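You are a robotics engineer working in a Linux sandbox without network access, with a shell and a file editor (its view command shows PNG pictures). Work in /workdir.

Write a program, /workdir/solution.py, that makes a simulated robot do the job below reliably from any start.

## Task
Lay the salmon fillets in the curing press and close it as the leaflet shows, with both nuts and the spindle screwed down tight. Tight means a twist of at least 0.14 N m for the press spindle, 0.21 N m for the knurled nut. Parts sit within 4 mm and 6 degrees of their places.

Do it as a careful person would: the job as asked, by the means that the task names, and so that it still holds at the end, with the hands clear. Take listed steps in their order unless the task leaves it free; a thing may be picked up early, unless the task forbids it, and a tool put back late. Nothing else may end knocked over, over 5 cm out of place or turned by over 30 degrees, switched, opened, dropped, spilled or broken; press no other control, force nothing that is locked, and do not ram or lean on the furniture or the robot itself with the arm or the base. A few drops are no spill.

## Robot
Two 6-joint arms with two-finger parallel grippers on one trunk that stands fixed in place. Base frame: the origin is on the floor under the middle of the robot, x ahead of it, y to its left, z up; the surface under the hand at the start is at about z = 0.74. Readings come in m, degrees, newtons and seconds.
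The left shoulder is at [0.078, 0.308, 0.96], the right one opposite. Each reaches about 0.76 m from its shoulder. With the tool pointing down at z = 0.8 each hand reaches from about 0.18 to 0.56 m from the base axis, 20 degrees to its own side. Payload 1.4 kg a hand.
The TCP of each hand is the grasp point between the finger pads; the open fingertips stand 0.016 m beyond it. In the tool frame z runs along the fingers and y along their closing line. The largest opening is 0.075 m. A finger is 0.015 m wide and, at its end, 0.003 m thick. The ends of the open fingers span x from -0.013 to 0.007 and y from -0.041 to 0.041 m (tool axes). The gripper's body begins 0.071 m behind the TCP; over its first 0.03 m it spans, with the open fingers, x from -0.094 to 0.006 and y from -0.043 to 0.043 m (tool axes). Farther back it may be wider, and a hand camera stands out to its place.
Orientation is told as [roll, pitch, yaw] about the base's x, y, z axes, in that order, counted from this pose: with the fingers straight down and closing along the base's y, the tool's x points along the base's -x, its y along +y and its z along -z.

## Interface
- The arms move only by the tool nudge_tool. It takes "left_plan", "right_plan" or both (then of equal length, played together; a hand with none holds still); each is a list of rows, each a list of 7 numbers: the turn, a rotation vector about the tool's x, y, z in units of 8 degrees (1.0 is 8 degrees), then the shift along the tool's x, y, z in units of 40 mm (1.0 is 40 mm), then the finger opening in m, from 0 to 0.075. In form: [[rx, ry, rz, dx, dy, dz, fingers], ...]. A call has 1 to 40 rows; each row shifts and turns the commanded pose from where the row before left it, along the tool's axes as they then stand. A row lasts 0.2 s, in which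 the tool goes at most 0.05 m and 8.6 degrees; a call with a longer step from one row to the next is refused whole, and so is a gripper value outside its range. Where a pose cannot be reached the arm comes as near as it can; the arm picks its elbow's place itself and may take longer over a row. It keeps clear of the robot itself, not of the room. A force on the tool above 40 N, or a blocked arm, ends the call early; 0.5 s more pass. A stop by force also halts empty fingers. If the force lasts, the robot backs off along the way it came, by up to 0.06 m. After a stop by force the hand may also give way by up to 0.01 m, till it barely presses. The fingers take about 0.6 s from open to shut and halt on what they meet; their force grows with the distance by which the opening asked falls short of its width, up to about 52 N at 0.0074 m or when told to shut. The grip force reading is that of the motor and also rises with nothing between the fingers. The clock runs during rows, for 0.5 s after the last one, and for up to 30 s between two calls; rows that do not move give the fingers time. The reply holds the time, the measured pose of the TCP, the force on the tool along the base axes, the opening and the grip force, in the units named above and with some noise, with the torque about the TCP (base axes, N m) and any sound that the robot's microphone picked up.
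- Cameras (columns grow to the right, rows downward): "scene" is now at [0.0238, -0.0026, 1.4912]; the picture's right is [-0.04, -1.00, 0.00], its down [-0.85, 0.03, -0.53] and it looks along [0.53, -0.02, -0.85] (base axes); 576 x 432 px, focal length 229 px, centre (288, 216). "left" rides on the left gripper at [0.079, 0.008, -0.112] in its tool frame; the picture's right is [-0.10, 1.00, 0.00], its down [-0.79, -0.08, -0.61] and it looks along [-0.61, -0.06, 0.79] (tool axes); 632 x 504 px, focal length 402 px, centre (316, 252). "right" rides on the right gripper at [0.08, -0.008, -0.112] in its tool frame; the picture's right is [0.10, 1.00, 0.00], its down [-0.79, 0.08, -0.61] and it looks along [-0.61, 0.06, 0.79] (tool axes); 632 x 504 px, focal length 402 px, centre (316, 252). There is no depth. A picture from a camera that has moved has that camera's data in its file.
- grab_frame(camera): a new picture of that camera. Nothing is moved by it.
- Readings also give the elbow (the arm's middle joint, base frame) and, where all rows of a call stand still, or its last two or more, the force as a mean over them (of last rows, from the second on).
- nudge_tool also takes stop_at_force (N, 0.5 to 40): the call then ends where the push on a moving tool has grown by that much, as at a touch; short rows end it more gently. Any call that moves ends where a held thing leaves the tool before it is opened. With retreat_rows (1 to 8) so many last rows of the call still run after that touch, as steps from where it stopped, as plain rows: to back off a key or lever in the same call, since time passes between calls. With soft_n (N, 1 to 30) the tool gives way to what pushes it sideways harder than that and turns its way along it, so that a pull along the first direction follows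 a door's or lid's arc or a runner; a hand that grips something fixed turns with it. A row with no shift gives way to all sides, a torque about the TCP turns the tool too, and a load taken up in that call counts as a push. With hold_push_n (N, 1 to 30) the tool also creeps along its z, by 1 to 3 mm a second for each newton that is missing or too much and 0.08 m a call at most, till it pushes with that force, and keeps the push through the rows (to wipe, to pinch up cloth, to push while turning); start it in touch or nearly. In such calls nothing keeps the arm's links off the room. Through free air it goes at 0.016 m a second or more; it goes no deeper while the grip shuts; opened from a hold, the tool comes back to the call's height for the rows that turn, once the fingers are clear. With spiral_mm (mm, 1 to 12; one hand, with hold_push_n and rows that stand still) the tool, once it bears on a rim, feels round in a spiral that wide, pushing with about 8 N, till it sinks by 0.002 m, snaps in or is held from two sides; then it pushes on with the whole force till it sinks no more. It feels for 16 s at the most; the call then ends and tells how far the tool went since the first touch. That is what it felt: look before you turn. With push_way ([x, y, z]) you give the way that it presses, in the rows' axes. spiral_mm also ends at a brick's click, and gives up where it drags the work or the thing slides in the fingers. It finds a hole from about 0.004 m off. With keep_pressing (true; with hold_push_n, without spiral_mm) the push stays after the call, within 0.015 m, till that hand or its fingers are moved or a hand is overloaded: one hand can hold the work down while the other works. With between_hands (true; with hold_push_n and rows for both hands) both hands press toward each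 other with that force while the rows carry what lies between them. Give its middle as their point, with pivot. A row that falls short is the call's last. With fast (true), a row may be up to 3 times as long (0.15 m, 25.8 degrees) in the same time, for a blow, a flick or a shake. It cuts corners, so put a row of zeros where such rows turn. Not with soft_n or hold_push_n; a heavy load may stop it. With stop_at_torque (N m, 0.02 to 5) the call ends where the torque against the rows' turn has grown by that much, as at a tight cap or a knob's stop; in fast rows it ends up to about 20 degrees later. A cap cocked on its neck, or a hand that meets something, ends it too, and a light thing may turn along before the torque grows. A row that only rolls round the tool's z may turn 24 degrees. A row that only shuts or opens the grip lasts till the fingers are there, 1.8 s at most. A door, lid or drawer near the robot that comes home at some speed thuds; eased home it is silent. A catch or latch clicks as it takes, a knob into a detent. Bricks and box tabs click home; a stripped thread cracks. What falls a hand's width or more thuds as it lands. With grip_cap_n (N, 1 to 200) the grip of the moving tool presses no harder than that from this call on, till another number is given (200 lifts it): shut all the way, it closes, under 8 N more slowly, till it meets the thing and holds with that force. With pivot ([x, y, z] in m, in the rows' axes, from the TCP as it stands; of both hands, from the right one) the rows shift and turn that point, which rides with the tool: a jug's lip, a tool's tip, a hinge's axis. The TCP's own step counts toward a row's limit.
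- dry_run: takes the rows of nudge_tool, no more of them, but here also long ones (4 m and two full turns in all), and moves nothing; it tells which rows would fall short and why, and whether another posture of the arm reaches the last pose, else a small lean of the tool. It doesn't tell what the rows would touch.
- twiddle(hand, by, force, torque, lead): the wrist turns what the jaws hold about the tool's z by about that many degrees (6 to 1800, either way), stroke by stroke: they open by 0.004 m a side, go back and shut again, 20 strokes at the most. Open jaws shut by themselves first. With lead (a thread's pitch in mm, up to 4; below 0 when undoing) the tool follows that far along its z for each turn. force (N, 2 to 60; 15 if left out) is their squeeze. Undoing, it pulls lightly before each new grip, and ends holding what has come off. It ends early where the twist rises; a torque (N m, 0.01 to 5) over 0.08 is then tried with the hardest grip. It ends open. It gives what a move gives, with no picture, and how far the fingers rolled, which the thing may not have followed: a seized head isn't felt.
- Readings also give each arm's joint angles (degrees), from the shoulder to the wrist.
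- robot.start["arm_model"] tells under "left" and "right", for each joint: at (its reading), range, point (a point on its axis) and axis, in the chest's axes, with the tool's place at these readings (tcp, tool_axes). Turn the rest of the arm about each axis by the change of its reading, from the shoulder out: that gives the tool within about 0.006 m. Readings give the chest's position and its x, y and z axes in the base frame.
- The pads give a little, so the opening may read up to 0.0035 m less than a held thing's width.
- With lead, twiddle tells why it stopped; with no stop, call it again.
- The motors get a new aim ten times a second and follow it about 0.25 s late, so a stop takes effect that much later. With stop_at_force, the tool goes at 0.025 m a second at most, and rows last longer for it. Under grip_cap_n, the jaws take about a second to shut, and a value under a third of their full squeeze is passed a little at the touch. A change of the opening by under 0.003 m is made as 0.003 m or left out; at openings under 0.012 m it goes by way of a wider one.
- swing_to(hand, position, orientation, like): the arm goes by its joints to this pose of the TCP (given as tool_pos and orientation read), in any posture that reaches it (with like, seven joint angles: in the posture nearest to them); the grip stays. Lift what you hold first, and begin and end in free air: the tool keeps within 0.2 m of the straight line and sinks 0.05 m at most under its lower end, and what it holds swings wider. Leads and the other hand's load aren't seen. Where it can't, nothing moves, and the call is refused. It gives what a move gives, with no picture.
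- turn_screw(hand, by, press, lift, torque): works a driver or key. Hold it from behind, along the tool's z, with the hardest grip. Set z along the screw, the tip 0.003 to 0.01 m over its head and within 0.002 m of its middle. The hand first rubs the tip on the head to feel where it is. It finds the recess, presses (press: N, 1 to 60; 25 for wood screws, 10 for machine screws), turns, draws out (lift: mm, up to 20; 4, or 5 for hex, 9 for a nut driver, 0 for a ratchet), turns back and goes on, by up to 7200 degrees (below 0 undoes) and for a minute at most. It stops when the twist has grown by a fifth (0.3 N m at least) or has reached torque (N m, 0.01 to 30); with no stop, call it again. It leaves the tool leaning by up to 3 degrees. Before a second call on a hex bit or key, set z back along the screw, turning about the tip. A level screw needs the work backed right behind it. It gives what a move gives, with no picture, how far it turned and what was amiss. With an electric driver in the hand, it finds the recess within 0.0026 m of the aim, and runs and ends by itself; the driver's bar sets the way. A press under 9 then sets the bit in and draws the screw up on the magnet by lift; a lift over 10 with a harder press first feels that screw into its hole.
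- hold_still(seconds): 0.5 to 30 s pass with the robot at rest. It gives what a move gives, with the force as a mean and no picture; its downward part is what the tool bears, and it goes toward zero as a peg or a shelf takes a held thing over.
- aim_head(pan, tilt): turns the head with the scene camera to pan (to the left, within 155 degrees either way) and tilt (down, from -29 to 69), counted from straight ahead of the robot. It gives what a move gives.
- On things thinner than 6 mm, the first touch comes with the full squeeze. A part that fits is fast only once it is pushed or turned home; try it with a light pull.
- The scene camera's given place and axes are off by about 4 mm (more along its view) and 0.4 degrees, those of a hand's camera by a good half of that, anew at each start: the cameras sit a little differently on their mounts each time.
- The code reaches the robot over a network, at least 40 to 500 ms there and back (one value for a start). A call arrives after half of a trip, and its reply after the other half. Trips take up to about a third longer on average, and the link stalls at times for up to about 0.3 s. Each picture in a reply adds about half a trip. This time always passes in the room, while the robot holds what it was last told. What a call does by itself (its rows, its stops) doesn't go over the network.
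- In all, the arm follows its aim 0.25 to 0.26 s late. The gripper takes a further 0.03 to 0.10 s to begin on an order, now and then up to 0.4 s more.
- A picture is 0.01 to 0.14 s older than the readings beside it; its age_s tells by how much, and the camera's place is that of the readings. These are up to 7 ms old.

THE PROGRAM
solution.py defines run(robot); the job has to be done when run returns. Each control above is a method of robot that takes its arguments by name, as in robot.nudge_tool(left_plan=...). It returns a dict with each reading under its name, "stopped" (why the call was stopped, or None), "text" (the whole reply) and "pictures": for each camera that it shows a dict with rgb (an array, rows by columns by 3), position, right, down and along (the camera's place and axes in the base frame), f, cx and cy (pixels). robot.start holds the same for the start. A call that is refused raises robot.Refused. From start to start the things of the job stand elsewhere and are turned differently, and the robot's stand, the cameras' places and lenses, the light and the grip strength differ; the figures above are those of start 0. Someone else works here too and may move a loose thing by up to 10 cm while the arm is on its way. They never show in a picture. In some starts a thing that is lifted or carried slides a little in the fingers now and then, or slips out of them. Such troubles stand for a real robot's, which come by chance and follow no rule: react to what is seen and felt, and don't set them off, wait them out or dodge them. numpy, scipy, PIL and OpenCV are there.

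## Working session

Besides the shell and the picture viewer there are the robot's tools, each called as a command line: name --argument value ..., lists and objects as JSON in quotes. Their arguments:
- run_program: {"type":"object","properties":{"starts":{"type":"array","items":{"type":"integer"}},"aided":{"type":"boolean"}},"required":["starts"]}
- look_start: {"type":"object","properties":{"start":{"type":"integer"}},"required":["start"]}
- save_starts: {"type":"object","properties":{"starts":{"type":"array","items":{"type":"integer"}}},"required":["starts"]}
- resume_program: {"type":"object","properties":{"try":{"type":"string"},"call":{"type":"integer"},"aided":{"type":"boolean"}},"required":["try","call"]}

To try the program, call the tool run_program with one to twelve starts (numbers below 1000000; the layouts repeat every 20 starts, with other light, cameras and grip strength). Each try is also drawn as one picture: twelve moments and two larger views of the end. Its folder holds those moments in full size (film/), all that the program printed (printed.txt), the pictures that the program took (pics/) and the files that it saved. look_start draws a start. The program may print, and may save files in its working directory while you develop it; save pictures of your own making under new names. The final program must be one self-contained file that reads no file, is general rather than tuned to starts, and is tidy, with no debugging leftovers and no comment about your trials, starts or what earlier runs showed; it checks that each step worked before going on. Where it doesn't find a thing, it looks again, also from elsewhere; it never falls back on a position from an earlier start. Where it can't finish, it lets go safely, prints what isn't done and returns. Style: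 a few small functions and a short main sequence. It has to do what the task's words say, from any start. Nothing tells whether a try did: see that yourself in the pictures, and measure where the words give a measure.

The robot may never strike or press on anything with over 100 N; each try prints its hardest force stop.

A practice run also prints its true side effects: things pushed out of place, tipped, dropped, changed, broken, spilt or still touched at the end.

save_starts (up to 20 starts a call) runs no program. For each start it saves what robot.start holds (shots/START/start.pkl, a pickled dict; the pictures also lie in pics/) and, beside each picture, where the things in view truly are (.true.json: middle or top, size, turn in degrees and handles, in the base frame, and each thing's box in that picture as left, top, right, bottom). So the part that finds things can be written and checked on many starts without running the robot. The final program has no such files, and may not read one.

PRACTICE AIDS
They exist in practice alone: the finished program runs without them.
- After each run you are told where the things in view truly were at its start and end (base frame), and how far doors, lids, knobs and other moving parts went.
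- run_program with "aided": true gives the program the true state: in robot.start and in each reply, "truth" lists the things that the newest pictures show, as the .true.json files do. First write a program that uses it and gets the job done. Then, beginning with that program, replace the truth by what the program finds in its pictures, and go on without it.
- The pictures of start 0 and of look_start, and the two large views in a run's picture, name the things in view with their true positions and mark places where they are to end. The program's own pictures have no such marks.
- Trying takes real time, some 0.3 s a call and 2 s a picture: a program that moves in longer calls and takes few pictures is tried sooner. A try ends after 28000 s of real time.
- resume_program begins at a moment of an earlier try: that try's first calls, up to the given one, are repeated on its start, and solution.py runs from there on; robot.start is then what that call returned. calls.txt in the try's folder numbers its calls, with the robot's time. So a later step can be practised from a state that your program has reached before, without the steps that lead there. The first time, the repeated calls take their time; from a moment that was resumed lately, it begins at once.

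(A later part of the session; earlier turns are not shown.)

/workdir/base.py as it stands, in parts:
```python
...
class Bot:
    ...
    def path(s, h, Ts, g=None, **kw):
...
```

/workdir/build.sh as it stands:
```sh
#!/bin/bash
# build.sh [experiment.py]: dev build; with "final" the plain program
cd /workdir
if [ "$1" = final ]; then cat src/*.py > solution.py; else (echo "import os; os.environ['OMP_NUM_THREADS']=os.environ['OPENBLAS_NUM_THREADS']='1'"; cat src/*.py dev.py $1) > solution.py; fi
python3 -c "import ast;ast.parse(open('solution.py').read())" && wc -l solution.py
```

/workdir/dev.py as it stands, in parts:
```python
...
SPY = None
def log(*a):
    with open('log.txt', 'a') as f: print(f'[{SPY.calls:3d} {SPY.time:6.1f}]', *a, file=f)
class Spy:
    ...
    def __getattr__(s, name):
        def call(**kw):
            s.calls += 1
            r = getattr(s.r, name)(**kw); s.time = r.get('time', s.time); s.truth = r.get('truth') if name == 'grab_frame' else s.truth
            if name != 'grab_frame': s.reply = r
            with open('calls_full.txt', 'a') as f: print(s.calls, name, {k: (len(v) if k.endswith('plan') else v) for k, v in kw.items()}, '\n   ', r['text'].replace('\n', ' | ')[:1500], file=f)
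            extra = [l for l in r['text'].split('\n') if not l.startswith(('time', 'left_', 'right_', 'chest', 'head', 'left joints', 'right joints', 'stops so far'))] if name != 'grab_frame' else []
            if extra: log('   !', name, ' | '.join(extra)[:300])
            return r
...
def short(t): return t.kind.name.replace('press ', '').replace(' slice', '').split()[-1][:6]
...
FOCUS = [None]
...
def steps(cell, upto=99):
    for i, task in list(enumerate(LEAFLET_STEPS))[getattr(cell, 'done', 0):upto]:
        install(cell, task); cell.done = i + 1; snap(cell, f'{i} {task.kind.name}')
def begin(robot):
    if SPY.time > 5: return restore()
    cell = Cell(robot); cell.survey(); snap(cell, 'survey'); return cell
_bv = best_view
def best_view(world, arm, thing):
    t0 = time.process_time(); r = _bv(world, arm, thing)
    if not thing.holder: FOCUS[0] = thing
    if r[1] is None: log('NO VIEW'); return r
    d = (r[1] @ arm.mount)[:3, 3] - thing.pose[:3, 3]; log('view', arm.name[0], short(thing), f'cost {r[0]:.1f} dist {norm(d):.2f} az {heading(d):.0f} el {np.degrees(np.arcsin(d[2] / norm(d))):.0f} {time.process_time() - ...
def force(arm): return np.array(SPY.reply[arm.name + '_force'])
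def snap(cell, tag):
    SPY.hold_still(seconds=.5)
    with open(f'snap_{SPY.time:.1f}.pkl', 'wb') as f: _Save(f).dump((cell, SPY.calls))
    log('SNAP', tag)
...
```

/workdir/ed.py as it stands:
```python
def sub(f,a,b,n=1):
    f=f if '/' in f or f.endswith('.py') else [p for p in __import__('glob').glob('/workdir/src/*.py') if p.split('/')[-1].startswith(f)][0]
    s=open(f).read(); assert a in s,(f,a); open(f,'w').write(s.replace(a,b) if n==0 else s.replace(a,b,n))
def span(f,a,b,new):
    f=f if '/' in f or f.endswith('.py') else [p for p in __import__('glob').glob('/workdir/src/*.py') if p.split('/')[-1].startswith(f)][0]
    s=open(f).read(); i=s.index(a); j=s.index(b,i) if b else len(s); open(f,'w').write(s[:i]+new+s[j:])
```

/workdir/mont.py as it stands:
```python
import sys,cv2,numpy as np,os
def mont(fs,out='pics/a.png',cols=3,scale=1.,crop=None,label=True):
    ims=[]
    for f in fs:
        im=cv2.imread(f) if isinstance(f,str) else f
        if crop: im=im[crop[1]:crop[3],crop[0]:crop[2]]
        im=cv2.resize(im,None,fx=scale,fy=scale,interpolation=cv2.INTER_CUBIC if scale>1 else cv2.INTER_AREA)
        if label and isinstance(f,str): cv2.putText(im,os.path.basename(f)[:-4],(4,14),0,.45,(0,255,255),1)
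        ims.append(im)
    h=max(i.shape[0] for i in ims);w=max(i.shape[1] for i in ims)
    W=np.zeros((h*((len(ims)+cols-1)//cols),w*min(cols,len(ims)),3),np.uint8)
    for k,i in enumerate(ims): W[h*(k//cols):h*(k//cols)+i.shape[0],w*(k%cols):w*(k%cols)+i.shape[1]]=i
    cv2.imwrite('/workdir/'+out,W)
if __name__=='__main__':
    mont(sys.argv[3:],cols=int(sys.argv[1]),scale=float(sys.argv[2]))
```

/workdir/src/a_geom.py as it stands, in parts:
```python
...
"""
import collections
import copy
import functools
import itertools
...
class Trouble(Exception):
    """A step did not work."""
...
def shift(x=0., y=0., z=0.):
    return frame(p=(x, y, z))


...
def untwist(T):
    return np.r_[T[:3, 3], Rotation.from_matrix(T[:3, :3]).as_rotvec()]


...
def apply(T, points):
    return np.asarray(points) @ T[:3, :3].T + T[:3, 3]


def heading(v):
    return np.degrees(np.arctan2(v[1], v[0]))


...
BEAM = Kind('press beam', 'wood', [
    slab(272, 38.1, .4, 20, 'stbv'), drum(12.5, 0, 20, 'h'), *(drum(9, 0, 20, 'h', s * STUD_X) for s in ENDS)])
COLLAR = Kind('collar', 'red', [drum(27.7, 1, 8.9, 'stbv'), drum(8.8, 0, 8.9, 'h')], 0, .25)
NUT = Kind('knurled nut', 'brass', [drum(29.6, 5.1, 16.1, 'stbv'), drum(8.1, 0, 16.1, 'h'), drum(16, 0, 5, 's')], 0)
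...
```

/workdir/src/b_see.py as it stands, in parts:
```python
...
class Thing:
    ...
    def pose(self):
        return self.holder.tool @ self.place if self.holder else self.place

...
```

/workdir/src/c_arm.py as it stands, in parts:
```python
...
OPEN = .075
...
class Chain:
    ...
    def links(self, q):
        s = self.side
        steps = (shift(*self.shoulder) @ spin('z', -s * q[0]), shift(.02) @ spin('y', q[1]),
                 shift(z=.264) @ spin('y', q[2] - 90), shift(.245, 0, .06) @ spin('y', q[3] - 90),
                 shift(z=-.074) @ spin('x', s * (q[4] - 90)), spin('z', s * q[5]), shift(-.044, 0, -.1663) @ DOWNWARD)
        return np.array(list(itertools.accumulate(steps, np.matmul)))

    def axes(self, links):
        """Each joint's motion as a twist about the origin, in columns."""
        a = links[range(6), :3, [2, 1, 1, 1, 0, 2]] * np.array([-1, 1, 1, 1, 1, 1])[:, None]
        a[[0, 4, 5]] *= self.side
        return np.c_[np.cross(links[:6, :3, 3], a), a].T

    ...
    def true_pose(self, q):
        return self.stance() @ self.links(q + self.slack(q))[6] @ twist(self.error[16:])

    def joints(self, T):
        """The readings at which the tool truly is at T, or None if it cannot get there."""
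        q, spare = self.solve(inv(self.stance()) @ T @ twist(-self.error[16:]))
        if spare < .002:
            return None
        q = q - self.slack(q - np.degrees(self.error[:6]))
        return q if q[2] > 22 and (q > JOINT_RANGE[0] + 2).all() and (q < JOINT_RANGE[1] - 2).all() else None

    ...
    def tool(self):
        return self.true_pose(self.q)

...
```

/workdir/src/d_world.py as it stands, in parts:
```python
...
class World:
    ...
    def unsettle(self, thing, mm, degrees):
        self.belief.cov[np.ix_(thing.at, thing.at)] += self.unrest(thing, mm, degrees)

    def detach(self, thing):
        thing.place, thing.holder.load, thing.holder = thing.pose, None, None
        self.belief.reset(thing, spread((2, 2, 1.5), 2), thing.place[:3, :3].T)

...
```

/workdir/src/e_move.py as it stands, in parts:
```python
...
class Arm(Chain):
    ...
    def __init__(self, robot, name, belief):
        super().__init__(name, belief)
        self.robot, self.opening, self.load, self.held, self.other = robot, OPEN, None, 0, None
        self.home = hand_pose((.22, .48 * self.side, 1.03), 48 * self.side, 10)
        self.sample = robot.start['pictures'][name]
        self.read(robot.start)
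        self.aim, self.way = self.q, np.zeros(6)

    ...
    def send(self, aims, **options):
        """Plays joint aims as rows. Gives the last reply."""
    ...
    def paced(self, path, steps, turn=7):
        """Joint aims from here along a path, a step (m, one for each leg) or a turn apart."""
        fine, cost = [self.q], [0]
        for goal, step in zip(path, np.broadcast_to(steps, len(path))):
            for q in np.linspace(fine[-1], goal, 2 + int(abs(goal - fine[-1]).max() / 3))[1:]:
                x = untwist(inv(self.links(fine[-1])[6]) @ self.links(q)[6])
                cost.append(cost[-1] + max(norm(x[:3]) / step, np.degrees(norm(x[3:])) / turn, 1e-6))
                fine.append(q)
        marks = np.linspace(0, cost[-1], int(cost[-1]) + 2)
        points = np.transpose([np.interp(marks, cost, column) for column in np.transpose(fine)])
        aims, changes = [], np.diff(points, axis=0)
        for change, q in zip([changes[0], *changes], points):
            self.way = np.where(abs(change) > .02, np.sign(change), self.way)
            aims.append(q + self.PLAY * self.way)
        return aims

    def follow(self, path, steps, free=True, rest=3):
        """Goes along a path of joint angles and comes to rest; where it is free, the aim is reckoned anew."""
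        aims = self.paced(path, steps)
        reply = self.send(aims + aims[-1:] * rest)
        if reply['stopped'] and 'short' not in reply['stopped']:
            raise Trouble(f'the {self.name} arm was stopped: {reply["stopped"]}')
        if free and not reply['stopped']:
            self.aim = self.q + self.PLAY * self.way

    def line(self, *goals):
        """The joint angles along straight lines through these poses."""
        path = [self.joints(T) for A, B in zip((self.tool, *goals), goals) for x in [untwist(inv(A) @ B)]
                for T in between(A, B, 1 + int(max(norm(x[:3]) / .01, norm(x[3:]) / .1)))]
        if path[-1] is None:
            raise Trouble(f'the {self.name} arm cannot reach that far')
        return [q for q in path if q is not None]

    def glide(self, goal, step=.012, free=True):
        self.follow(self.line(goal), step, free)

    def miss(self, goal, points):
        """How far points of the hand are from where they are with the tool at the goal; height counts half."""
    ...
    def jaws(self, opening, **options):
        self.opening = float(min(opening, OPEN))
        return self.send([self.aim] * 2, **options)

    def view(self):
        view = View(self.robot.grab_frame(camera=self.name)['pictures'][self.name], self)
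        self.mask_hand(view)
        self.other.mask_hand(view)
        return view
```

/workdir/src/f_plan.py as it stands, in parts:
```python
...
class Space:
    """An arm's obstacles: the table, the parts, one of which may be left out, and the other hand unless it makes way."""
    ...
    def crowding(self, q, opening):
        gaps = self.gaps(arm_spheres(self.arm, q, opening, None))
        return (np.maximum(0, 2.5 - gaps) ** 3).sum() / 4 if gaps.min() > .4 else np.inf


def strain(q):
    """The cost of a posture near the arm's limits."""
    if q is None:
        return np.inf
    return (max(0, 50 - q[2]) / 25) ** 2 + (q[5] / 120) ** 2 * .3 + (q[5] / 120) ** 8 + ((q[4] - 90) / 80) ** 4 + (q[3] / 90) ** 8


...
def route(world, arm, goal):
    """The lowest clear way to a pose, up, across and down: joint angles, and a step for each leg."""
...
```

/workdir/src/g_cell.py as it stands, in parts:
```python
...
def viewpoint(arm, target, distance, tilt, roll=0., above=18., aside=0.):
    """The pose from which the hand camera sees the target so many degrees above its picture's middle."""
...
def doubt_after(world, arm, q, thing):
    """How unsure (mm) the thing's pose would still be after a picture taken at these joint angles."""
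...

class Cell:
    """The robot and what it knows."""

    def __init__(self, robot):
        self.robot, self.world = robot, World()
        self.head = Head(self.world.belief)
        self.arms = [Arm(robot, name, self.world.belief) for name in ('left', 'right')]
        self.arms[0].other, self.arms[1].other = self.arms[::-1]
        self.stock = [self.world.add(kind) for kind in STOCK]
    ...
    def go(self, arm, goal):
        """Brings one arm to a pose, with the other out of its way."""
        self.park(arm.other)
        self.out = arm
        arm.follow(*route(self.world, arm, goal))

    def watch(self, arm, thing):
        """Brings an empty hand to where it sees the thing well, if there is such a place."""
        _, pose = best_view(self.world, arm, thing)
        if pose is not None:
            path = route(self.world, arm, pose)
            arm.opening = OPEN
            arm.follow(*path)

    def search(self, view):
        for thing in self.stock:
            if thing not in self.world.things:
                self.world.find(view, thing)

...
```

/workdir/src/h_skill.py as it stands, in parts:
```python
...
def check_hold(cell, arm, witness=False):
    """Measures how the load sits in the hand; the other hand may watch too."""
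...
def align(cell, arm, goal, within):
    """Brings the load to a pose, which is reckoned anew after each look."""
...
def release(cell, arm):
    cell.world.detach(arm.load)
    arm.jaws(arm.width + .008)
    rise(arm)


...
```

```bash
cd /workdir && python3 - <<'E'
from ed import *
# explicit bias, relax, press
sub('e_',"self.aim, self.way = self.q, np.zeros(6)","self.aim, self.way, self.bias = self.q, np.zeros(6), np.zeros(6)")
sub('e_',"aims.append(q + self.PLAY * self.way)","aims.append(q + self.PLAY * self.way + self.bias)")
span('e_','    def follow(','    def line(','''    def follow(self, path, steps, free=True, rest=3):
        """Goes along a path of joint angles and comes to rest; where it is free, it learns how far it trails."""
        aims = self.paced(path, steps)
        reply = self.send(aims + aims[-1:] * rest)
        if reply['stopped'] and 'short' not in reply['stopped']:
            raise Trouble(f'the {self.name} arm was stopped: {reply["stopped"]}')
        if free and not reply['stopped']:
            self.bias = self.aim - self.q - self.PLAY * self.way

    def relax(self):
        """Takes the aim back to where the arm is, so that it does not spring when it lets go."""
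        self.bias = np.zeros(6)
        self.send(np.linspace(self.aim, self.q, 3 + int(abs(self.aim - self.q).max() / 4))[1:])

    def press(self, force, **options):
        """Pushes straight down with that force."""
        reply = self.send([self.aim] * 3, hold_push_n=force, push_way=(-self.tool[2, :3]).tolist(), **options)
        self.aim, self.bias = self.q, np.zeros(6)
        return reply

''')
sub('h_',"""    cell.world.detach(arm.load)
    arm.jaws(arm.width + .008)""","""    arm.relax()
    cell.world.detach(arm.load)
    arm.jaws(arm.width + .008)""")
span('g_','def best_view','class Cell','''def way_to_view(world, arm, thing):
    """The route to the clear pose from which the arm's camera tells most about the thing, if there is one."""
    space, target, views = Space(world, arm, beside=True), apply(thing.pose, thing.kind.box[0]), []
    for distance, tilt, roll, aside in itertools.product((.2, .26, .33, .4), (0, 25, 45), (0, -60, 60), (0, -35, 35)):
        T = viewpoint(arm, target, distance + thing.kind.radius / 2, tilt, roll, 13, aside)
        if (q := arm.joints(T)) is not None and (cost := space.crowding(q, OPEN)) < 8:
            views.append((cost + strain(q) / 4 + abs(q - arm.q).max() / 300 + doubt_after(world, arm, q, thing), T))
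    for _, T in sorted(views, key=lambda view: view[0])[:15]:
        with contextlib.suppress(Trouble):
            return route(world, arm, T)


''')
span('g_','        _, pose = best_view','    def search','''        if way := way_to_view(self.world, arm, thing):
            arm.opening = OPEN
            arm.follow(*way)

''')
sub('a_','import collections\n','import collections\nimport contextlib\n')
span('dev.py','_bv = best_view','def force','''_bv = way_to_view
def way_to_view(world, arm, thing):
    t0 = time.process_time(); r = _bv(world, arm, thing)
    if not thing.holder: FOCUS[0] = thing
    if r is None: log('NO VIEW'); return r
    d = (arm.true_pose(r[0][-1]) @ arm.mount)[:3, 3] - thing.pose[:3, 3]; log('view', arm.name[0], short(thing), f'dist {norm(d):.2f} az {heading(d):.0f} el {np.degrees(np.arcsin(d[2] / norm(d))):.0f} {time.process_time() - t0:.0f}s'); return r
def start_no(): return int(os.getcwd().split('_start')[-1])
def torque(arm): return np.array(SPY.reply[arm.name + '_wrist_torque'])
def jt(arm):
    L = arm.links(arm.q); f = force(arm); return arm.axes(L).T @ np.r_[f, torque(arm) + np.cross(L[6][:3, 3], f)]
''')
sub('dev.py',"'right joints', 'stops so far'))]","'right joints', 'stops so far'))]")
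E
cat > x6.py <<'E'
def state(cell, arm, support, seat, tag):
    off = inv(support.pose @ seat) @ arm.load.pose
    log(tag, 'off', off[:3, 3] * 1000, 'rot', np.degrees(untwist(off)[3:]), 'F', force(arm), 'M', (torque(arm) * 100).round(0), 'dev', arm.aim - arm.q)
def put(cell, arm, support, seat, entry, _put=put):
    thing = arm.load
    if thing.kind not in (BEAM, COLLAR, NUT): return _put(cell, arm, support, seat, entry)
    def goal(z): return shift(z=z) @ support.pose @ seat @ inv(thing.place)
    cell.go(arm, goal(entry + .015))
    check_hold(cell, arm)
    cell.watch(arm.other, thing)
    align(cell, arm, lambda: goal(entry + .015), .004)
    for k in range(4):
        arm.glide(goal(entry + .004))
        align(cell, arm, lambda: goal(entry + .004), .001)
        snap(cell, f'above {thing.kind.name}')
        state(cell, arm, support, seat, 'before')
        arm.glide(goal(entry - .003), .003, free=False)
        check_hold(cell, arm, True)
        state(cell, arm, support, seat, 'down')
        if thing.kind is NUT: raise SystemError
        for j in range(2):
            arm.press(8, spiral_mm=4)
            cell.world.unsettle(thing, 1, 4)
            check_hold(cell, arm, True)
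            state(cell, arm, support, seat, 'spiral')
            if (inv(support.pose @ seat) @ thing.pose)[2, 3] < .003: return release(cell, arm)
    raise SystemError
def experiment(robot):
    cell = begin(robot)
    if start_no() in (0, 5, 9): return steps(cell, 11)
    cell.done = 11
    steps(cell, 15)
E
./build.sh x6.py
```

```text
1658 solution.py
```

run_program --starts '[0,5,9,1,2,13]' --aided true

```text
start 0: the program ran to its end; ended at 858 s after 426 calls; force stops 0; side effects: none; picture: runs/019_start0/film.png
truly, at the start (base frame, m): press base middle [0.483, 0.052, 0.822], turned -92.0 degrees; curing dish middle [0.41, 0.313, 0.758], turned -88.0 degrees; drain rack middle [0.551, 0.307, 0.769], turned -94.0 degrees; salmon fillet middle [0.419, -0.144, 0.761], turned -96.0 degrees; lemon slice middle [0.6, -0.437, 0.745], turned -83.0 degrees; cucumber slice middle [0.79, -0.255, 0.745], turned 90.0 degrees; salmon fillet middle [0.426, -0.273, 0.761], turned -150.0 degrees; lemon slice middle [0.347, -0.438, 0.745], turned 117.0 degrees; cucumber slice middle [0.475, -0.418, 0.745], turned 26.0 degrees; juniper sachet middle [0.367, 0.023, 0.749], turned -174.0 degrees; press plate middle [0.589, -0.182, 0.753], turned -172.0 degrees; press beam middle [0.637, 0.065, 0.75], turned -92.0 degrees; collar middle [0.554, 0.467, 0.744], turned 6.0 degrees; collar middle [0.649, 0.298, 0.744], turned -110.0 degrees; press spindle middle [0.728, -0.151, 0.756], turned -171.0 degrees; knurled nut middle [0.362, 0.144, 0.748], turned 136.0 degrees
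truly, at the end (base frame, m): press base middle [0.483, 0.052, 0.822], turned -92.0 degrees; curing dish middle [0.484, 0.053, 0.782], turned 87.0 degrees; drain rack middle [0.486, 0.056, 0.797], turned 88.0 degrees; salmon fillet middle [0.485, 0.1, 0.789], turned -91.0 degrees; lemon slice middle [0.6, -0.437, 0.745], turned -83.0 degrees; cucumber slice middle [0.79, -0.255, 0.745], turned 90.0 degrees; salmon fillet middle [0.434, 0.296, 0.753], turned 90.0 degrees; lemon slice middle [0.347, -0.438, 0.745], turned 117.0 degrees; cucumber slice middle [0.475, -0.418, 0.745], turned 26.0 degrees; juniper sachet middle [0.485, 0.053, 0.785], turned 87.0 degrees; press plate middle [0.589, -0.182, 0.753], turned -172.0 degrees; thrust cap middle [0.546, -0.3, 0.748], turned -104.0 degrees; press beam middle [0.637, 0.065, 0.75], turned -92.0 degrees; collar middle [0.554, 0.467, 0.744], turned 6.0 degrees; collar middle [0.649, 0.298, 0.744], turned -110.0 degrees; press spindle middle [0.728, -0.151, 0.756], turned -171.0 degrees
n.py", line 1510, in install
    raise Trouble(f'the {task.kind.name} is not in its place')
<run_path>.Trouble: the salmon fillet is not in its place

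start 5: the program ran to its end; ended at 420 s after 209 calls; force stops 1, the hardest at 60 N; side effects: cure base is still touched; picture: runs/019_start5/film.png
truly, at the start (base frame, m): press base middle [0.48, 0.121, 0.822], turned -89.0 degrees; curing dish middle [0.366, 0.416, 0.758], turned 85.0 degrees; drain rack middle [0.51, 0.381, 0.769], turned -88.0 degrees; salmon fillet middle [0.372, -0.082, 0.761], turned -94.0 degrees; lemon slice middle [0.302, -0.228, 0.752], turned 150.0 degrees; cucumber slice middle [0.709, -0.24, 0.745], turned -141.0 degrees; salmon fillet middle [0.37, -0.157, 0.761], turned -88.0 degrees; lemon slice middle [0.461, -0.385, 0.745], turned -139.0 degrees; cucumber slice middle [0.436, -0.294, 0.751], turned -88.0 degrees; juniper sachet middle [0.325, 0.1, 0.749], turned -3.0 degrees; press plate middle [0.536, -0.199, 0.753], turned 2.0 degrees; thrust cap middle [0.709, -0.062, 0.748], turned -105.0 degrees; press beam middle [0.611, 0.111, 0.75], turned -90.0 degrees; collar middle [0.601, 0.476, 0.744], turned -92.0 degrees; press spindle middle [0.592, -0.377, 0.756], turned -31.0 degrees; knurled nut middle [0.33, 0.026, 0.748], turned 139.0 degrees
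truly, at the end (base frame, m): press base middle [0.492, 0.064, 0.822], turned -90.0 degrees; curing dish middle [0.492, 0.063, 0.782], turned -90.0 degrees; drain rack middle [0.489, 0.06, 0.797], turned 90.0 degrees; salmon fillet middle [0.489, 0.097, 0.789], turned -85.0 degrees; lemon slice middle [0.288, -0.248, 0.75], turned 128.0 degrees; cucumber slice middle [0.709, -0.24, 0.745], turned -141.0 degrees; salmon fillet middle [0.368, -0.187, 0.761], turned -92.0 degrees; lemon slice middle [0.461, -0.385, 0.745], turned -139.0 degrees; cucumber slice middle [0.436, -0.313, 0.749], turned -56.0 degrees; juniper sachet middle [0.488, 0.054, 0.785], turned 91.0 degrees; press plate middle [0.536, -0.199, 0.753], turned 2.0 degrees; thrust cap middle [0.709, -0.062, 0.748], turned -105.0 degrees; press beam middle [0.611, 0.111, 0.75], turned -90.0 degrees; collar middle [0.601, 0.476, 0.744], turned -92.0 degrees; collar middle [0.604, 0.305, 0.744], turned -107.0 degrees; knurled nut middle [0.33, 0.026, 0.748], turned 139.0 degrees
^
Refused: row 1 steps farther than a row can; nothing moved

start 9: the program ran to its end; ended at 934 s after 468 calls; force stops 0; side effects: none; picture: runs/019_start9/film.png
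truly, at the start (base frame, m): press base middle [0.459, 0.056, 0.822], turned -92.0 degrees; curing dish middle [0.364, 0.337, 0.758], turned 88.0 degrees; drain rack middle [0.507, 0.328, 0.769], turned -90.0 degrees; salmon fillet middle [0.389, -0.193, 0.761], turned -47.0 degrees; lemon slice middle [0.338, -0.279, 0.753], turned -90.0 degrees; cucumber slice middle [0.443, -0.341, 0.753], turned -167.0 degrees; salmon fillet middle [0.34, -0.412, 0.758], turned -60.0 degrees; lemon slice middle [0.573, -0.435, 0.745], turned 2.0 degrees; cucumber slice middle [0.499, -0.419, 0.745], turned -110.0 degrees; juniper sachet middle [0.319, 0.01, 0.749], turned -2.0 degrees; press plate middle [0.522, -0.215, 0.753], turned -90.0 degrees; thrust cap middle [0.65, -0.431, 0.748], turned 81.0 degrees; press beam middle [0.755, -0.086, 0.75], turned -98.0 degrees; collar middle [0.503, 0.467, 0.744], turned -145.0 degrees; collar middle [0.61, 0.282, 0.744], turned -90.0 degrees; press spindle middle [0.686, -0.28, 0.756], turned 49.0 degrees
truly, at the end (base frame, m): press base middle [0.459, 0.056, 0.822], turned -92.0 degrees; curing dish middle [0.46, 0.058, 0.782], turned -93.0 degrees; drain rack middle [0.459, 0.061, 0.797], turned 87.0 degrees; salmon fillet middle [0.461, 0.104, 0.789], turned 89.0 degrees; lemon slice middle [0.338, -0.279, 0.753], turned -90.0 degrees; cucumber slice middle [0.443, -0.341, 0.753], turned -167.0 degrees; salmon fillet middle [0.445, 0.303, 0.753], turned 91.0 degrees; lemon slice middle [0.573, -0.435, 0.745], turned 2.0 degrees; cucumber slice middle [0.499, -0.419, 0.745], turned -110.0 degrees; juniper sachet middle [0.457, 0.054, 0.785], turned -91.0 degrees; press plate middle [0.522, -0.215, 0.753], turned -90.0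 degrees; thrust cap middle [0.65, -0.431, 0.748], turned 81.0 degrees; press beam middle [0.755, -0.086, 0.75], turned -98.0 degrees; collar middle [0.503, 0.467, 0.744], turned -145.0 degrees; collar middle [0.61, 0.282, 0.744], turned -90.0 degrees; press spindle middle [0.686, -0.28, 0.756], turned 49.0 degrees
n.py", line 1510, in install
    raise Trouble(f'the {task.kind.name} is not in its place')
<run_path>.Trouble: the salmon fillet is not in its place

start 1: the program ran to its end; ended at 106 s after 45 calls; force stops 0; side effects: cure beam is still touched; picture: runs/019_start1/film.png
truly, at the start (base frame, m): press base middle [0.457, 0.04, 0.822], turned -90.0 degrees; curing dish middle [0.37, 0.315, 0.758], turned -103.0 degrees; drain rack middle [0.517, 0.315, 0.769], turned -90.0 degrees; salmon fillet middle [0.435, -0.344, 0.758], turned -130.0 degrees; lemon slice middle [0.287, -0.184, 0.751], turned -94.0 degrees; cucumber slice middle [0.322, -0.309, 0.753], turned 80.0 degrees; salmon fillet middle [0.354, -0.237, 0.761], turned -89.0 degrees; lemon slice middle [0.321, -0.438, 0.745], turned -143.0 degrees; cucumber slice middle [0.478, -0.222, 0.745], turned -152.0 degrees; juniper sachet middle [0.322, 0.068, 0.749], turned -6.0 degrees; press plate middle [0.594, -0.22, 0.753], turned -84.0 degrees; thrust cap middle [0.477, -0.444, 0.748], turned 100.0 degrees; press beam middle [0.689, -0.001, 0.75], turned -6.0 degrees; collar middle [0.504, 0.44, 0.744], turned 137.0 degrees; collar middle [0.562, 0.469, 0.744], turned -54.0 degrees; press spindle middle [0.75, -0.199, 0.756], turned -115.0 degrees
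truly, at the end (base frame, m): press base middle [0.457, 0.04, 0.822], turned -90.0 degrees; curing dish middle [0.37, 0.315, 0.758], turned -103.0 degrees; drain rack middle [0.517, 0.315, 0.769], turned -90.0 degrees; salmon fillet middle [0.435, -0.344, 0.758], turned -130.0 degrees; lemon slice middle [0.287, -0.184, 0.751], turned -94.0 degrees; cucumber slice middle [0.322, -0.309, 0.753], turned 80.0 degrees; salmon fillet middle [0.354, -0.237, 0.761], turned -89.0 degrees; lemon slice middle [0.321, -0.438, 0.745], turned -143.0 degrees; cucumber slice middle [0.478, -0.222, 0.745], turned -152.0 degrees; juniper sachet middle [0.322, 0.068, 0.749], turned -6.0 degrees; press plate middle [0.594, -0.22, 0.753], turned -84.0 degrees; thrust cap middle [0.477, -0.444, 0.748], turned 100.0 degrees; press beam middle [0.68, 0.005, 0.773], turned -6.0 degrees; collar middle [0.504, 0.44, 0.744], turned 137.0 degrees; collar middle [0.562, 0.469, 0.744], turned -54.0 degrees; press spindle middle [0.75, -0.199, 0.756], turned -115.0 degrees
tion.py", line 1510, in install
    raise Trouble(f'the {task.kind.name} is not in its place')
<run_path>.Trouble: the press beam is not in its place

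start 2: the program ran to its end; ended at 457 s after 185 calls; force stops 0; side effects: cure beam is still touched; picture: runs/019_start2/film.png
truly, at the start (base frame, m): press base middle [0.477, -0.056, 0.822], turned -95.0 degrees; curing dish middle [0.377, 0.241, 0.758], turned -88.0 degrees; drain rack middle [0.517, 0.215, 0.769], turned -90.0 degrees; salmon fillet middle [0.309, -0.3, 0.761], turned 130.0 degrees; lemon slice middle [0.495, -0.501, 0.745], turned 32.0 degrees; cucumber slice middle [0.384, -0.406, 0.753], turned -96.0 degrees; salmon fillet middle [0.364, -0.559, 0.753], turned -87.0 degrees; lemon slice middle [0.404, -0.302, 0.753], turned 106.0 degrees; cucumber slice middle [0.497, -0.428, 0.745], turned 123.0 degrees; juniper sachet middle [0.328, -0.039, 0.749], turned -161.0 degrees; press plate middle [0.548, -0.282, 0.753], turned -6.0 degrees; thrust cap middle [0.58, -0.529, 0.748], turned -49.0 degrees; press beam middle [0.605, -0.067, 0.75], turned -90.0 degrees; collar middle [0.481, 0.379, 0.744], turned -40.0 degrees; collar middle [0.605, 0.184, 0.744], turned 44.0 degrees; press spindle middle [0.592, -0.401, 0.777], turned 175.0 degrees
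truly, at the end (base frame, m): press base middle [0.475, -0.068, 0.822], turned -97.0 degrees; curing dish middle [0.377, 0.241, 0.758], turned -88.0 degrees; drain rack middle [0.517, 0.215, 0.769], turned -90.0 degrees; salmon fillet middle [0.309, -0.3, 0.761], turned 130.0 degrees; lemon slice middle [0.495, -0.501, 0.745], turned 32.0 degrees; cucumber slice middle [0.384, -0.406, 0.753], turned -96.0 degrees; salmon fillet middle [0.364, -0.559, 0.753], turned -87.0 degrees; lemon slice middle [0.404, -0.302, 0.753], turned 106.0 degrees; cucumber slice middle [0.497, -0.428, 0.745], turned 123.0 degrees; juniper sachet middle [0.328, -0.039, 0.749], turned -161.0 degrees; press plate middle [0.548, -0.282, 0.753], turned -6.0 degrees; thrust cap middle [0.58, -0.529, 0.748], turned -49.0 degrees; press beam middle [0.483, -0.058, 0.915], turned -96.0 degrees; collar middle [0.481, 0.379, 0.744], turned -40.0 degrees; collar middle [0.605, 0.184, 0.744], turned 44.0 degrees; press spindle middle [0.592, -0.401, 0.777], turned 175.0 degrees
.entry)
    ~~~^^^^^^^^^^^^^^^^^^^^^^^^^^^^^^^^^^^^^^^^^^^^^^^^^^^^^^^^^^^^
  File "solution.py", line 1653, in put
    raise SystemError
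SystemError

start 13: the program ran to its end; ended at 316 s after 128 calls; force stops 8, the hardest at 74 N; side effects: cure base is still touched; cure beam is still touched; picture: runs/019_start13/film.png
truly, at the start (base frame, m): press base middle [0.475, 0.05, 0.822], turned -86.0 degrees; curing dish middle [0.345, 0.331, 0.758], turned -91.0 degrees; drain rack middle [0.493, 0.335, 0.769], turned -101.0 degrees; salmon fillet middle [0.703, -0.149, 0.753], turned 121.0 degrees; lemon slice middle [0.425, -0.161, 0.753], turned 123.0 degrees; cucumber slice middle [0.41, -0.288, 0.753], turned -89.0 degrees; salmon fillet middle [0.327, -0.178, 0.761], turned -35.0 degrees; lemon slice middle [0.385, -0.432, 0.745], turned 10.0 degrees; cucumber slice middle [0.537, -0.425, 0.745], turned -38.0 degrees; juniper sachet middle [0.335, -0.008, 0.749], turned 144.0 degrees; press plate middle [0.527, -0.22, 0.753], turned -89.0 degrees; thrust cap middle [0.509, -0.336, 0.748], turned -91.0 degrees; press beam middle [0.602, 0.04, 0.75], turned -90.0 degrees; collar middle [0.51, 0.518, 0.744], turned -109.0 degrees; collar middle [0.609, 0.282, 0.744], turned -92.0 degrees; press spindle middle [0.742, -0.299, 0.756], turned 131.0 degrees
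truly, at the end (base frame, m): press base middle [0.49, 0.457, 0.842], turned -8.0 degrees; curing dish middle [0.341, 0.333, 0.758], turned -91.0 degrees; drain rack middle [0.423, 0.532, 0.769], turned -170.0 degrees; salmon fillet middle [0.703, -0.149, 0.753], turned 121.0 degrees; lemon slice middle [0.425, -0.161, 0.753], turned 123.0 degrees; cucumber slice middle [0.41, -0.288, 0.753], turned -89.0 degrees; salmon fillet middle [0.327, -0.178, 0.761], turned -35.0 degrees; lemon slice middle [0.385, -0.432, 0.745], turned 10.0 degrees; cucumber slice middle [0.537, -0.425, 0.745], turned -38.0 degrees; juniper sachet middle [0.334, -0.007, 0.749], turned 146.0 degrees; press plate middle [0.527, -0.22, 0.753], turned -89.0 degrees; thrust cap middle [0.509, -0.336, 0.748], turned -91.0 degrees; press beam middle [0.498, 0.473, 0.887], turned -1.0 degrees; collar middle [0.609, 0.282, 0.744], turned -92.0 degrees; press spindle middle [0.742, -0.299, 0.756], turned 131.0 degrees; knurled nut middle [0.345, 0.097, 0.748], turned 140.0 degrees
tion.py", line 1510, in install
    raise Trouble(f'the {task.kind.name} is not in its place')
<run_path>.Trouble: the press beam is not in its place
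```

```bash
cd /workdir; for s in 2 13 1; do echo == $s; sed -n '12,200p' runs/019_start$s/log.txt | grep -v "^  " | cut -c1-230 | head -48; done
```

```text
== 2
[ 32   79.5] view r beam dist 0.28 az -155 el 48 2s
[ 34   84.3] look r 0.2s w75.1 beam 1.00 err[ 0. -0. -0.] tilt 0/0 | low:
[ 34   84.3] PULL beam [611.7 -73.5 739.9] right catch [ 607.7 -189.3  776.8] q [ 17.5  65.4  53.4  42.4 118.8  47.6] legs [ 0. 50.] [-25.   43.3] 2s
[ 36   90.8] look r 0.2s w0.0 beam 0.99 err[ 0. -0. -0.] tilt 0/0 | low:
[ 38   94.3] look r 0.1s w0.0 beam 1.00 err[ 0. -0. -0.] tilt 0/0 | low:
[ 43  109.1] view l beam dist 0.28 az 117 el 22 2s
[ 45  117.3] look l 0.3s w75.1 beam 0.97 err[ 1. -1. -1.] tilt 0/0 | low:
[ 45  117.3] TAKE beam [602.7  10.5 739.8] right cost 6.8 tilt 45 skew 0 swing 0 open 45 at [-75.   0.  11.]
[ 48  129.5] look r 0.2s w45.6 beam 0.94 err[ 1. -0. -0.] tilt 0/0 | low:
[ 50  133.0] look r 0.2s w45.4 beam 0.92 err[ 1.  0. -0.] tilt 0/0 | low:
[ 53  139.5] trim [ 3.7  0.9 -0.3]4.0 -> [-0.6  0.4 -0.1]1.0 3 calls
[ 56  143.8] look r 0.4s w37.5 beam 0.66 err[-1. -2. -4.] tilt 9/3 inhand [-38.9   2.   73. ] | low:
[ 58  148.7] look r 0.3s w37.5 beam 0.51 err[-6. -1. -5.] tilt 2/6 inhand [-38.9   2.   73. ] | low: base0.5 beam0.5 collar0.2
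[ 58  148.7] view l beam dist 0.28 az 104 el 22 2s
[ 60  157.4] look r 0.4s w37.5 beam 0.47 err[-5. -1. -4.] tilt 2/6 inhand [-38.9   2.   73. ] | low: beam0.5 collar0.2
[ 61  157.4] look l 0.4s w75.1 beam 0.96 err[-2. -2.  2.] tilt 6/6 inhand [-43.8  -1.5  68.5] | low: base0.5
[ 63  163.4] trim [-10.6   8.2  -4.5]19.6 -> [1.4 0.6 0.9]3.6 2 calls
[ 64  163.4] look r 0.3s w37.5 beam 0.84 err[-2. -3.  0.] tilt 2/2 inhand [-42.5  -0.9  69.5] | low:
[ 65  163.4] look l 0.2s w75.1 beam 0.94 err[-2. -3.  1.] tilt 2/2 inhand [-42.5  -0.8  69.5] | low: base0.4 cucumb0.5
[ 66  166.9] trim [ 2.6 -0.2  0.7]4.5 -> [-1.3 -0.7 -1.1]3.4 1 calls
[ 68  168.8] look r 0.2s w37.5 beam 0.95 err[-3. -1.  1.] tilt 0/0 inhand [-42.7  -0.4  70. ] | low:
[ 69  168.8] look l 0.2s w75.1 beam 0.97 err[-3. -2.  1.] tilt 0/0 inhand [-42.7  -0.5  69.9] | low: base0.4
[ 72  176.1] trim [-4.2 -0.6 -1. ]5.2 -> [-0.1  0.1 -0.7]0.7 3 calls
[ 73  176.1] look r 0.3s w37.5 beam 0.91 err[-3. -2.  1.] tilt 0/1 inhand [-42.7  -0.3  70.1] | low:
[ 74  176.1] look l 0.2s w75.1 beam 0.95 err[-3. -2.  1.] tilt 0/1 inhand [-42.7  -0.3  70.2] | low: base0.4 cucumb0.5
[ 79  187.4] trim [ 0.4 -0.4 -0.6]1.2 -> [0.4 0.6 0.4]1.3 5 calls
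[ 80  188.8] SNAP above press beam
[ 80  188.8] before off [-0.7  0.3 39.6] rot [-0.2 -0.  -0.3] F [ 6.7  0.  -1.8] M [-19.   5.   2.] dev [-0.  -0.2 -0.4 -0.5 -1.8  0.6]
[ 82  191.2] look r 0.3s w37.5 beam 0.85 err[-3. -2.  1.] tilt 1/0 inhand [-42.7  -0.1  70.3] | low:
[ 83  191.2] look l 0.2s w75.1 beam 0.95 err[-3. -2.  1.] tilt 0/0 inhand [-42.7  -0.1  70.3] | low: base0.3 cucumb0.5
[ 83  191.2] down off [-0.1  0.2 37.3] rot [ 0.4 -0.2 -0.2] F [-4.3  0.2  2.8] M [-39.  10. -10.] dev [ 0.1  0.5 -0.  -1.2 -1.5 -0.6]
[ 84  207.5]    ! nudge_tool the right tool went since the first touch: [-0.0091, 0.0032, -0.0012]
[ 85  207.5] look r 0.3s w37.5 beam 0.83 err[-5. -2. -1.] tilt 4/4 inhand [-35.2  -0.4  72.9] | low: base0.5 collar0.3 sachet0.2
[ 86  207.5] look l 0.2s w75.1 beam 0.93 err[-3. -3. -0.] tilt 4/4 inhand [-35.2  -1.5  72.6] | low:
[ 86  207.5] spiral off [ 0.6 11.7 35.6] rot [-3.9  0.6  1.8] F [-4.  -2.   9.9] M [29. -9. 14.] dev [ 0.  -0.1  0.3 -0.3  0.   0.1]
[ 87  217.8]    ! nudge_tool the right tool went since the first touch: [-0.0006, -0.0047, -0.0177] | stopped in row 3 (right hand): it sank and bears again, or is held from two sides; the commanded pose is now the measured one
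[ 88  217.8] look r 0.4s w37.5 beam 0.81 err[-1. -3. -6.] tilt 2/5 inhand [-34.2  -1.6  75.8] | low: base0.5
[ 89  217.8] look l 0.4s w75.1 beam 0.93 err[-3. -2.  1.] tilt 5/5 inhand [-40.3  -0.1  73. ] | low: base0.5 cap0.5
[ 89  217.8] spiral off [-1.8 13.4 25.6] rot [-1.1 -5.2  2.6] F [-2.7 -0.2  2.3] M [-33. -15.  -9.] dev [ 0.  -0.1  0.2 -0.3  0.1  0.1]
[ 91  222.1] look r 0.3s w37.5 beam 0.88 err[-0. -6.  2.] tilt 2/2 inhand [-44.7   0.3  69.3] | low: base0.3
[ 92  222.1] look l 0.2s w75.1 beam 0.94 err[-2. -4.  1.] tilt 2/2 inhand [-44.6   0.3  69.5] | low: base0.3
[ 97  233.5] trim [8.8 0.3 6.3]12.8 -> [-0.6  1.  -0.9]1.6 5 calls
[ 98  233.5] look r 0.3s w37.5 beam 0.91 err[ -2. -11.   1.] tilt 3/3 inhand [-46.9   0.3  67.6] | low: base0.5
[ 99  233.5] look l 0.2s w75.1 beam 0.94 err[ -1. -11.   1.] tilt 3/3 inhand [-47.    0.2  67.7] | low: base0.2 plate0.4
[102  240.9] trim [-1.4  0.6 -3.8]5.4 -> [-0.   0.3 -0.5]0.5 3 calls
[103  240.9] look r 0.2s w37.5 beam 0.86 err[ -2. -10.   1.] tilt 1/0 inhand [-46.9   0.4  67.6] | low: base0.4 rack0.5
[104  240.9] look l 0.2s w75.1 beam 0.95 err[ -2. -10.   1.] tilt 0/0 inhand [-47.    0.2  67.5] | low: base0.2 plate0.3
[105  244.4] trim [-1.2  0.8 -1.1]1.7 -> [-0.2 -0.1  0.7]0.7 1 calls
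== 13
[ 32   78.0] view r beam dist 0.28 az -148 el 42 2s
[ 34   83.3] look r 0.2s w75.0 beam 0.98 err[ 0. -1. -0.] tilt 1/0 | low:
[ 34   83.3] PULL beam [597.8  32.  739.9] left catch [598.5 150.3 777.4] q [ 13.5  67.6  47.5  43.8  79.2 -25.8] legs [ 0. 50.] [-43.3  25. ] 2s
[ 37   96.4] look l 0.2s w0.0 beam 0.98 err[ 0. -1. -0.] tilt 1/0 | low:
[ 39   99.3] look l 0.2s w0.0 beam 0.99 err[ 0. -1. -0.] tilt 1/0 | low:
[ 40  101.8] trim [-0.8 -2.6 -1.2]2.9 -> [-0.6  0.2 -0.3]0.8 1 calls
[ 43  108.9] view l beam dist 0.28 az 159 el 42 2s
[ 45  115.8] look l 0.2s w75.0 beam 0.98 err[ 0. -0. -0.] tilt 0/0 | low:
[ 45  115.8] TAKE beam [584.1  99.8 740. ] left cost 3.0 tilt 30 skew 0 swing 0 open 51 at [ 0.  0. 11.]
[ 47  121.0] look l 0.2s w51.0 beam 1.00 err[ 0. -0. -0.] tilt 0/0 | low:
[ 49  124.3] look l 0.2s w51.0 beam 0.96 err[-0. -0. -0.] tilt 0/0 | low:
[ 50  126.8] trim [-1.9  0.4 -1.6]2.1 -> [-1.3 -0.2 -0.6]1.5 1 calls
[ 53  130.4] look l 0.3s w37.8 beam 0.99 err[ 1. -2.  1.] tilt 1/1 inhand [ 5.4  0.  18.7] | low:
[ 55  134.7] look l 0.2s w37.8 beam 0.99 err[-4. -4.  0.] tilt 2/1 inhand [ 5.5  0.  18.6] | low: base0.3
[ 55  134.7] view r beam dist 0.28 az -105 el 22 2s
[ 57  142.8] look l 0.2s w37.8 beam 1.00 err[-4. -4.  1.] tilt 1/1 inhand [ 5.5  0.  18.7] | low: base0.4
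[ 58  142.8] look r 0.2s w75.0 beam 0.94 err[-4. -3.  1.] tilt 2/1 inhand [ 5.8  0.1 18.4] | low:
[ 59  145.9] trim [-5.2 -0.5  1.5]7.1 -> [-2.9  1.4 -3.9]4.2 1 calls
[ 60  145.9] look l 0.2s w37.8 beam 1.00 err[-3. -3.  0.] tilt 2/1 inhand [ 5.7  0.1 18.5] | low: base0.4
[ 61  145.9] look r 0.2s w75.0 beam 0.94 err[-3. -2.  0.] tilt 2/1 inhand [ 5.9  0.1 18.2] | low:
[ 62  149.1] trim [-3.1  1.1 -4.3]4.3 -> [ 1.1 -0.5 -2.2]3.1 1 calls
[ 64  151.1] look l 0.2s w37.8 beam 0.99 err[-2. -1. -0.] tilt 1/1 inhand [ 5.9  0.1 18.3] | low: base0.3
[ 65  151.1] look r 0.2s w75.0 beam 0.92 err[-3. -1. -0.] tilt 1/1 inhand [ 5.8  0.1 18.3] | low:
[ 67  156.2] trim [5.7 0.5 3.6]8.2 -> [-0.5 -0.7  0.1]1.0 2 calls
[ 68  156.2] look l 0.2s w37.8 beam 1.00 err[-3. -2. -0.] tilt 0/1 inhand [ 5.7  0.1 18.4] | low: base0.2
[ 69  156.2] look r 0.2s w75.0 beam 0.94 err[-3. -2. -0.] tilt 0/1 inhand [ 5.8  0.1 18.3] | low:
[ 70  158.9] SNAP above press beam
[ 70  158.9] before off [ 0.3  0.  40.5] rot [ 0.1  0.1 -0.2] F [-7.8  1.5 -3.2] M [-2. -4. -3.] dev [ 0.  -0.   0.3 -0.2  0.2  0.5]
[ 72  161.1] look l 0.2s w37.8 beam 0.98 err[-4. -3.  1.] tilt 0/1 inhand [ 5.7  0.1 18.4] | low: base0.3
[ 73  161.1] look r 0.2s w75.0 beam 0.97 err[-4. -2.  1.] tilt 0/1 inhand [ 5.8  0.1 18.3] | low:
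[ 73  161.1] down off [-1.4 -0.2 35.6] rot [ 0.2  0.4 -0.1] F [ 5.2 -1.6  0.9] M [-5.  1. -7.] dev [ 0.1 -0.6  1.1 -1.7  0.5  0.6]
[ 74  180.6]    ! nudge_tool the left tool went since the first touch: [-0.0019, 0.0004, -0.0028]
[ 75  180.6] look l 0.3s w37.8 beam 0.91 err[-4. -2. -0.] tilt 6/6 inhand [ 4.8  0.1 18.6] | low: base0.3
[ 76  180.6] look r 0.2s w75.0 beam 0.95 err[-4. -2. -0.] tilt 6/6 inhand [ 5.   0.1 18.4] | low:
[ 76  180.6] spiral off [-1.6  0.3 25.8] rot [-2.7  5.3  0.1] F [ 7.6 -3.6  5.1] M [30. 13. -7.] dev [ 0.   0.  -0.1  0.1  0.1  0. ]
[ 77  199.2]    ! nudge_tool the left tool went since the first touch: [0.0001, 0.0, -0.0008]
[ 78  199.2] look l 0.4s w37.8 beam 0.74 err[-4. -1. -2.] tilt 6/5 inhand [ 5.6 -0.3 18.7] | low: base0.5
[ 79  199.2] look r 0.2s w75.0 beam 0.93 err[-3. -1. -1.] tilt 6/5 inhand [ 5.3  0.1 17.7] | low:
[ 79  199.2] spiral off [-0.5 -0.1 25.1] rot [-2.8  5.1  0.2] F [-3.5  0.6  4.1] M [-32.  -4.   4.] dev [ 0.   0.1 -0.1  0.   0.1  0.1]
[ 81  202.8] look l 0.2s w37.8 beam 0.96 err[-3. -1.  0.] tilt 2/2 inhand [ 4.6  0.1 18. ] | low:
[ 82  202.8] look r 0.2s w75.0 beam 0.96 err[-3. -1.  0.] tilt 2/2 inhand [ 4.6  0.1 18. ] | low:
[ 87  213.7] trim [ 1.1 -0.3  7.9]6.1 -> [-0.   0.2  0.8]1.1 5 calls
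[ 88  213.7] look l 0.3s w37.8 beam 0.96 err[-4.  0.  1.] tilt 1/1 inhand [ 4.4  0.1 18.2] | low:
[ 89  213.7] look r 0.2s w75.0 beam 0.94 err[-5.  0.  0.] tilt 1/1 inhand [ 4.4  0.1 18.2] | low:
[ 95  226.0] trim [ 1.6 -0.9  2.8]2.7 -> [-0.6  0.4 -1.8]1.5 6 calls
[ 96  227.3] SNAP above press beam
[ 96  227.3] before off [-0.5 -0.5 41.8] rot [-0.4  0.2  0.1] F [ 7.7 -3.8 -0.7] M [-3.  6.  0.] dev [-0.2 -1.4 -0.1 -3.3 -1.6 -1.5]
[ 98  229.5] look l 0.2s w37.8 beam 0.98 err[-4.  0. -0.] tilt 0/1 inhand [ 4.4  0.1 18.3] | low:
== 1
[ 32   74.8] view r beam dist 0.28 az 170 el 22 2s
[ 34   80.5] look r 0.2s w75.0 beam 0.87 err[ 0. -0. -0.] tilt 0/0 | low:
[ 34   80.5] TAKE beam [688.   -4.  740.1] left cost 3.9 tilt 38 skew 0 swing 0 open 51 at [50. -0. 11.]
[ 37   93.3] look l 0.2s w51.0 beam 0.90 err[ 0. -0. -0.] tilt 0/0 | low:
[ 39   96.2] look l 0.3s w51.0 beam 0.68 err[ 0. -0. -0.] tilt 0/0 | low:
[ 42  102.4] trim [-4.5  2.5 -5. ]5.8 -> [ 0.7 -1.1  1.7]1.7 3 calls
[ 45  105.9] look l 0.4s w37.5 beam 0.68 err[ -4.  -2. -18.] tilt 19/2 inhand [-17.8  -1.6  59.2] | low:
[ 45  105.9] PRINT press beam: the left arm has no clear way
[ 45  105.9] SPOT [423.7 510.  740. ] -173
[ 45  105.9] PRINT press beam: the left arm has no clear way
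[ 45  105.9] SPOT [423.7 510.  740. ] -173
[ 45  105.9] PRINT press beam: the left arm has no clear way
[ 45  105.9] SPOT [423.7 510.  740. ] -173
[ 45  105.9] PRINT press beam: the left arm has no clear way
[ 45  105.9] SPOT [423.7 510.  740. ] -173
[ 45  105.9] PRINT press beam: the left arm has no clear way
[ 45  105.9] SPOT [423.7 510.  740. ] -173
[ 45  105.9] PRINT press beam: the left arm has no clear way
[ 45  105.9] SPOT [423.7 510.  740. ] -173
[ 45  105.9] PRINT press beam: the left arm has no clear way
[ 45  105.9] SPOT [423.7 510.  740. ] -173
[ 45  105.9] PRINT press beam: the left arm has no clear way
[ 45  105.9] SPOT [423.7 510.  740. ] -173
[ 45  105.9] PRINT press beam: the left arm has no clear way
[ 45  105.9] SPOT [423.7 510.  740. ] -173
[ 45  105.9] PRINT press beam: the left arm has no clear way
[ 45  105.9] Traceback (most recent call last):
<run_path>.Trouble: the press beam is not in its place

[ 45  105.9] END cpu 21
```

```bash
cd /workdir && cat > m.sh <<'E'
#!/bin/bash
# m.sh cols scale run:n ...
python3 - "$@" <<'P'
import sys; sys.path.insert(0,'/workdir')
from mont import mont
import cv2,glob
ims=[]
for a in sys.argv[3:]:
    p=a.split(':'); f=glob.glob(f'/workdir/runs/{int(p[0]):03d}_start{p[1]}/d{int(p[2]):04d}.jpg')[0]; im=cv2.imread(f)
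    if len(p)>3:
        x,y,w,h=map(int,p[3].split(',')); im=im[y:y+h,x:x+w]
    im=cv2.resize(im,None,fx=float(sys.argv[2]),fy=float(sys.argv[2]),interpolation=cv2.INTER_AREA)
    cv2.putText(im,':'.join(p[1:3]),(4,16),0,.55,(0,255,255),1); ims.append(im)
mont(ims,cols=int(sys.argv[1]))
P
E
chmod +x m.sh; ./m.sh 2 .6 19:13:68 19:13:69 19:1:45 19:2:74
```

```text
(no output)
```

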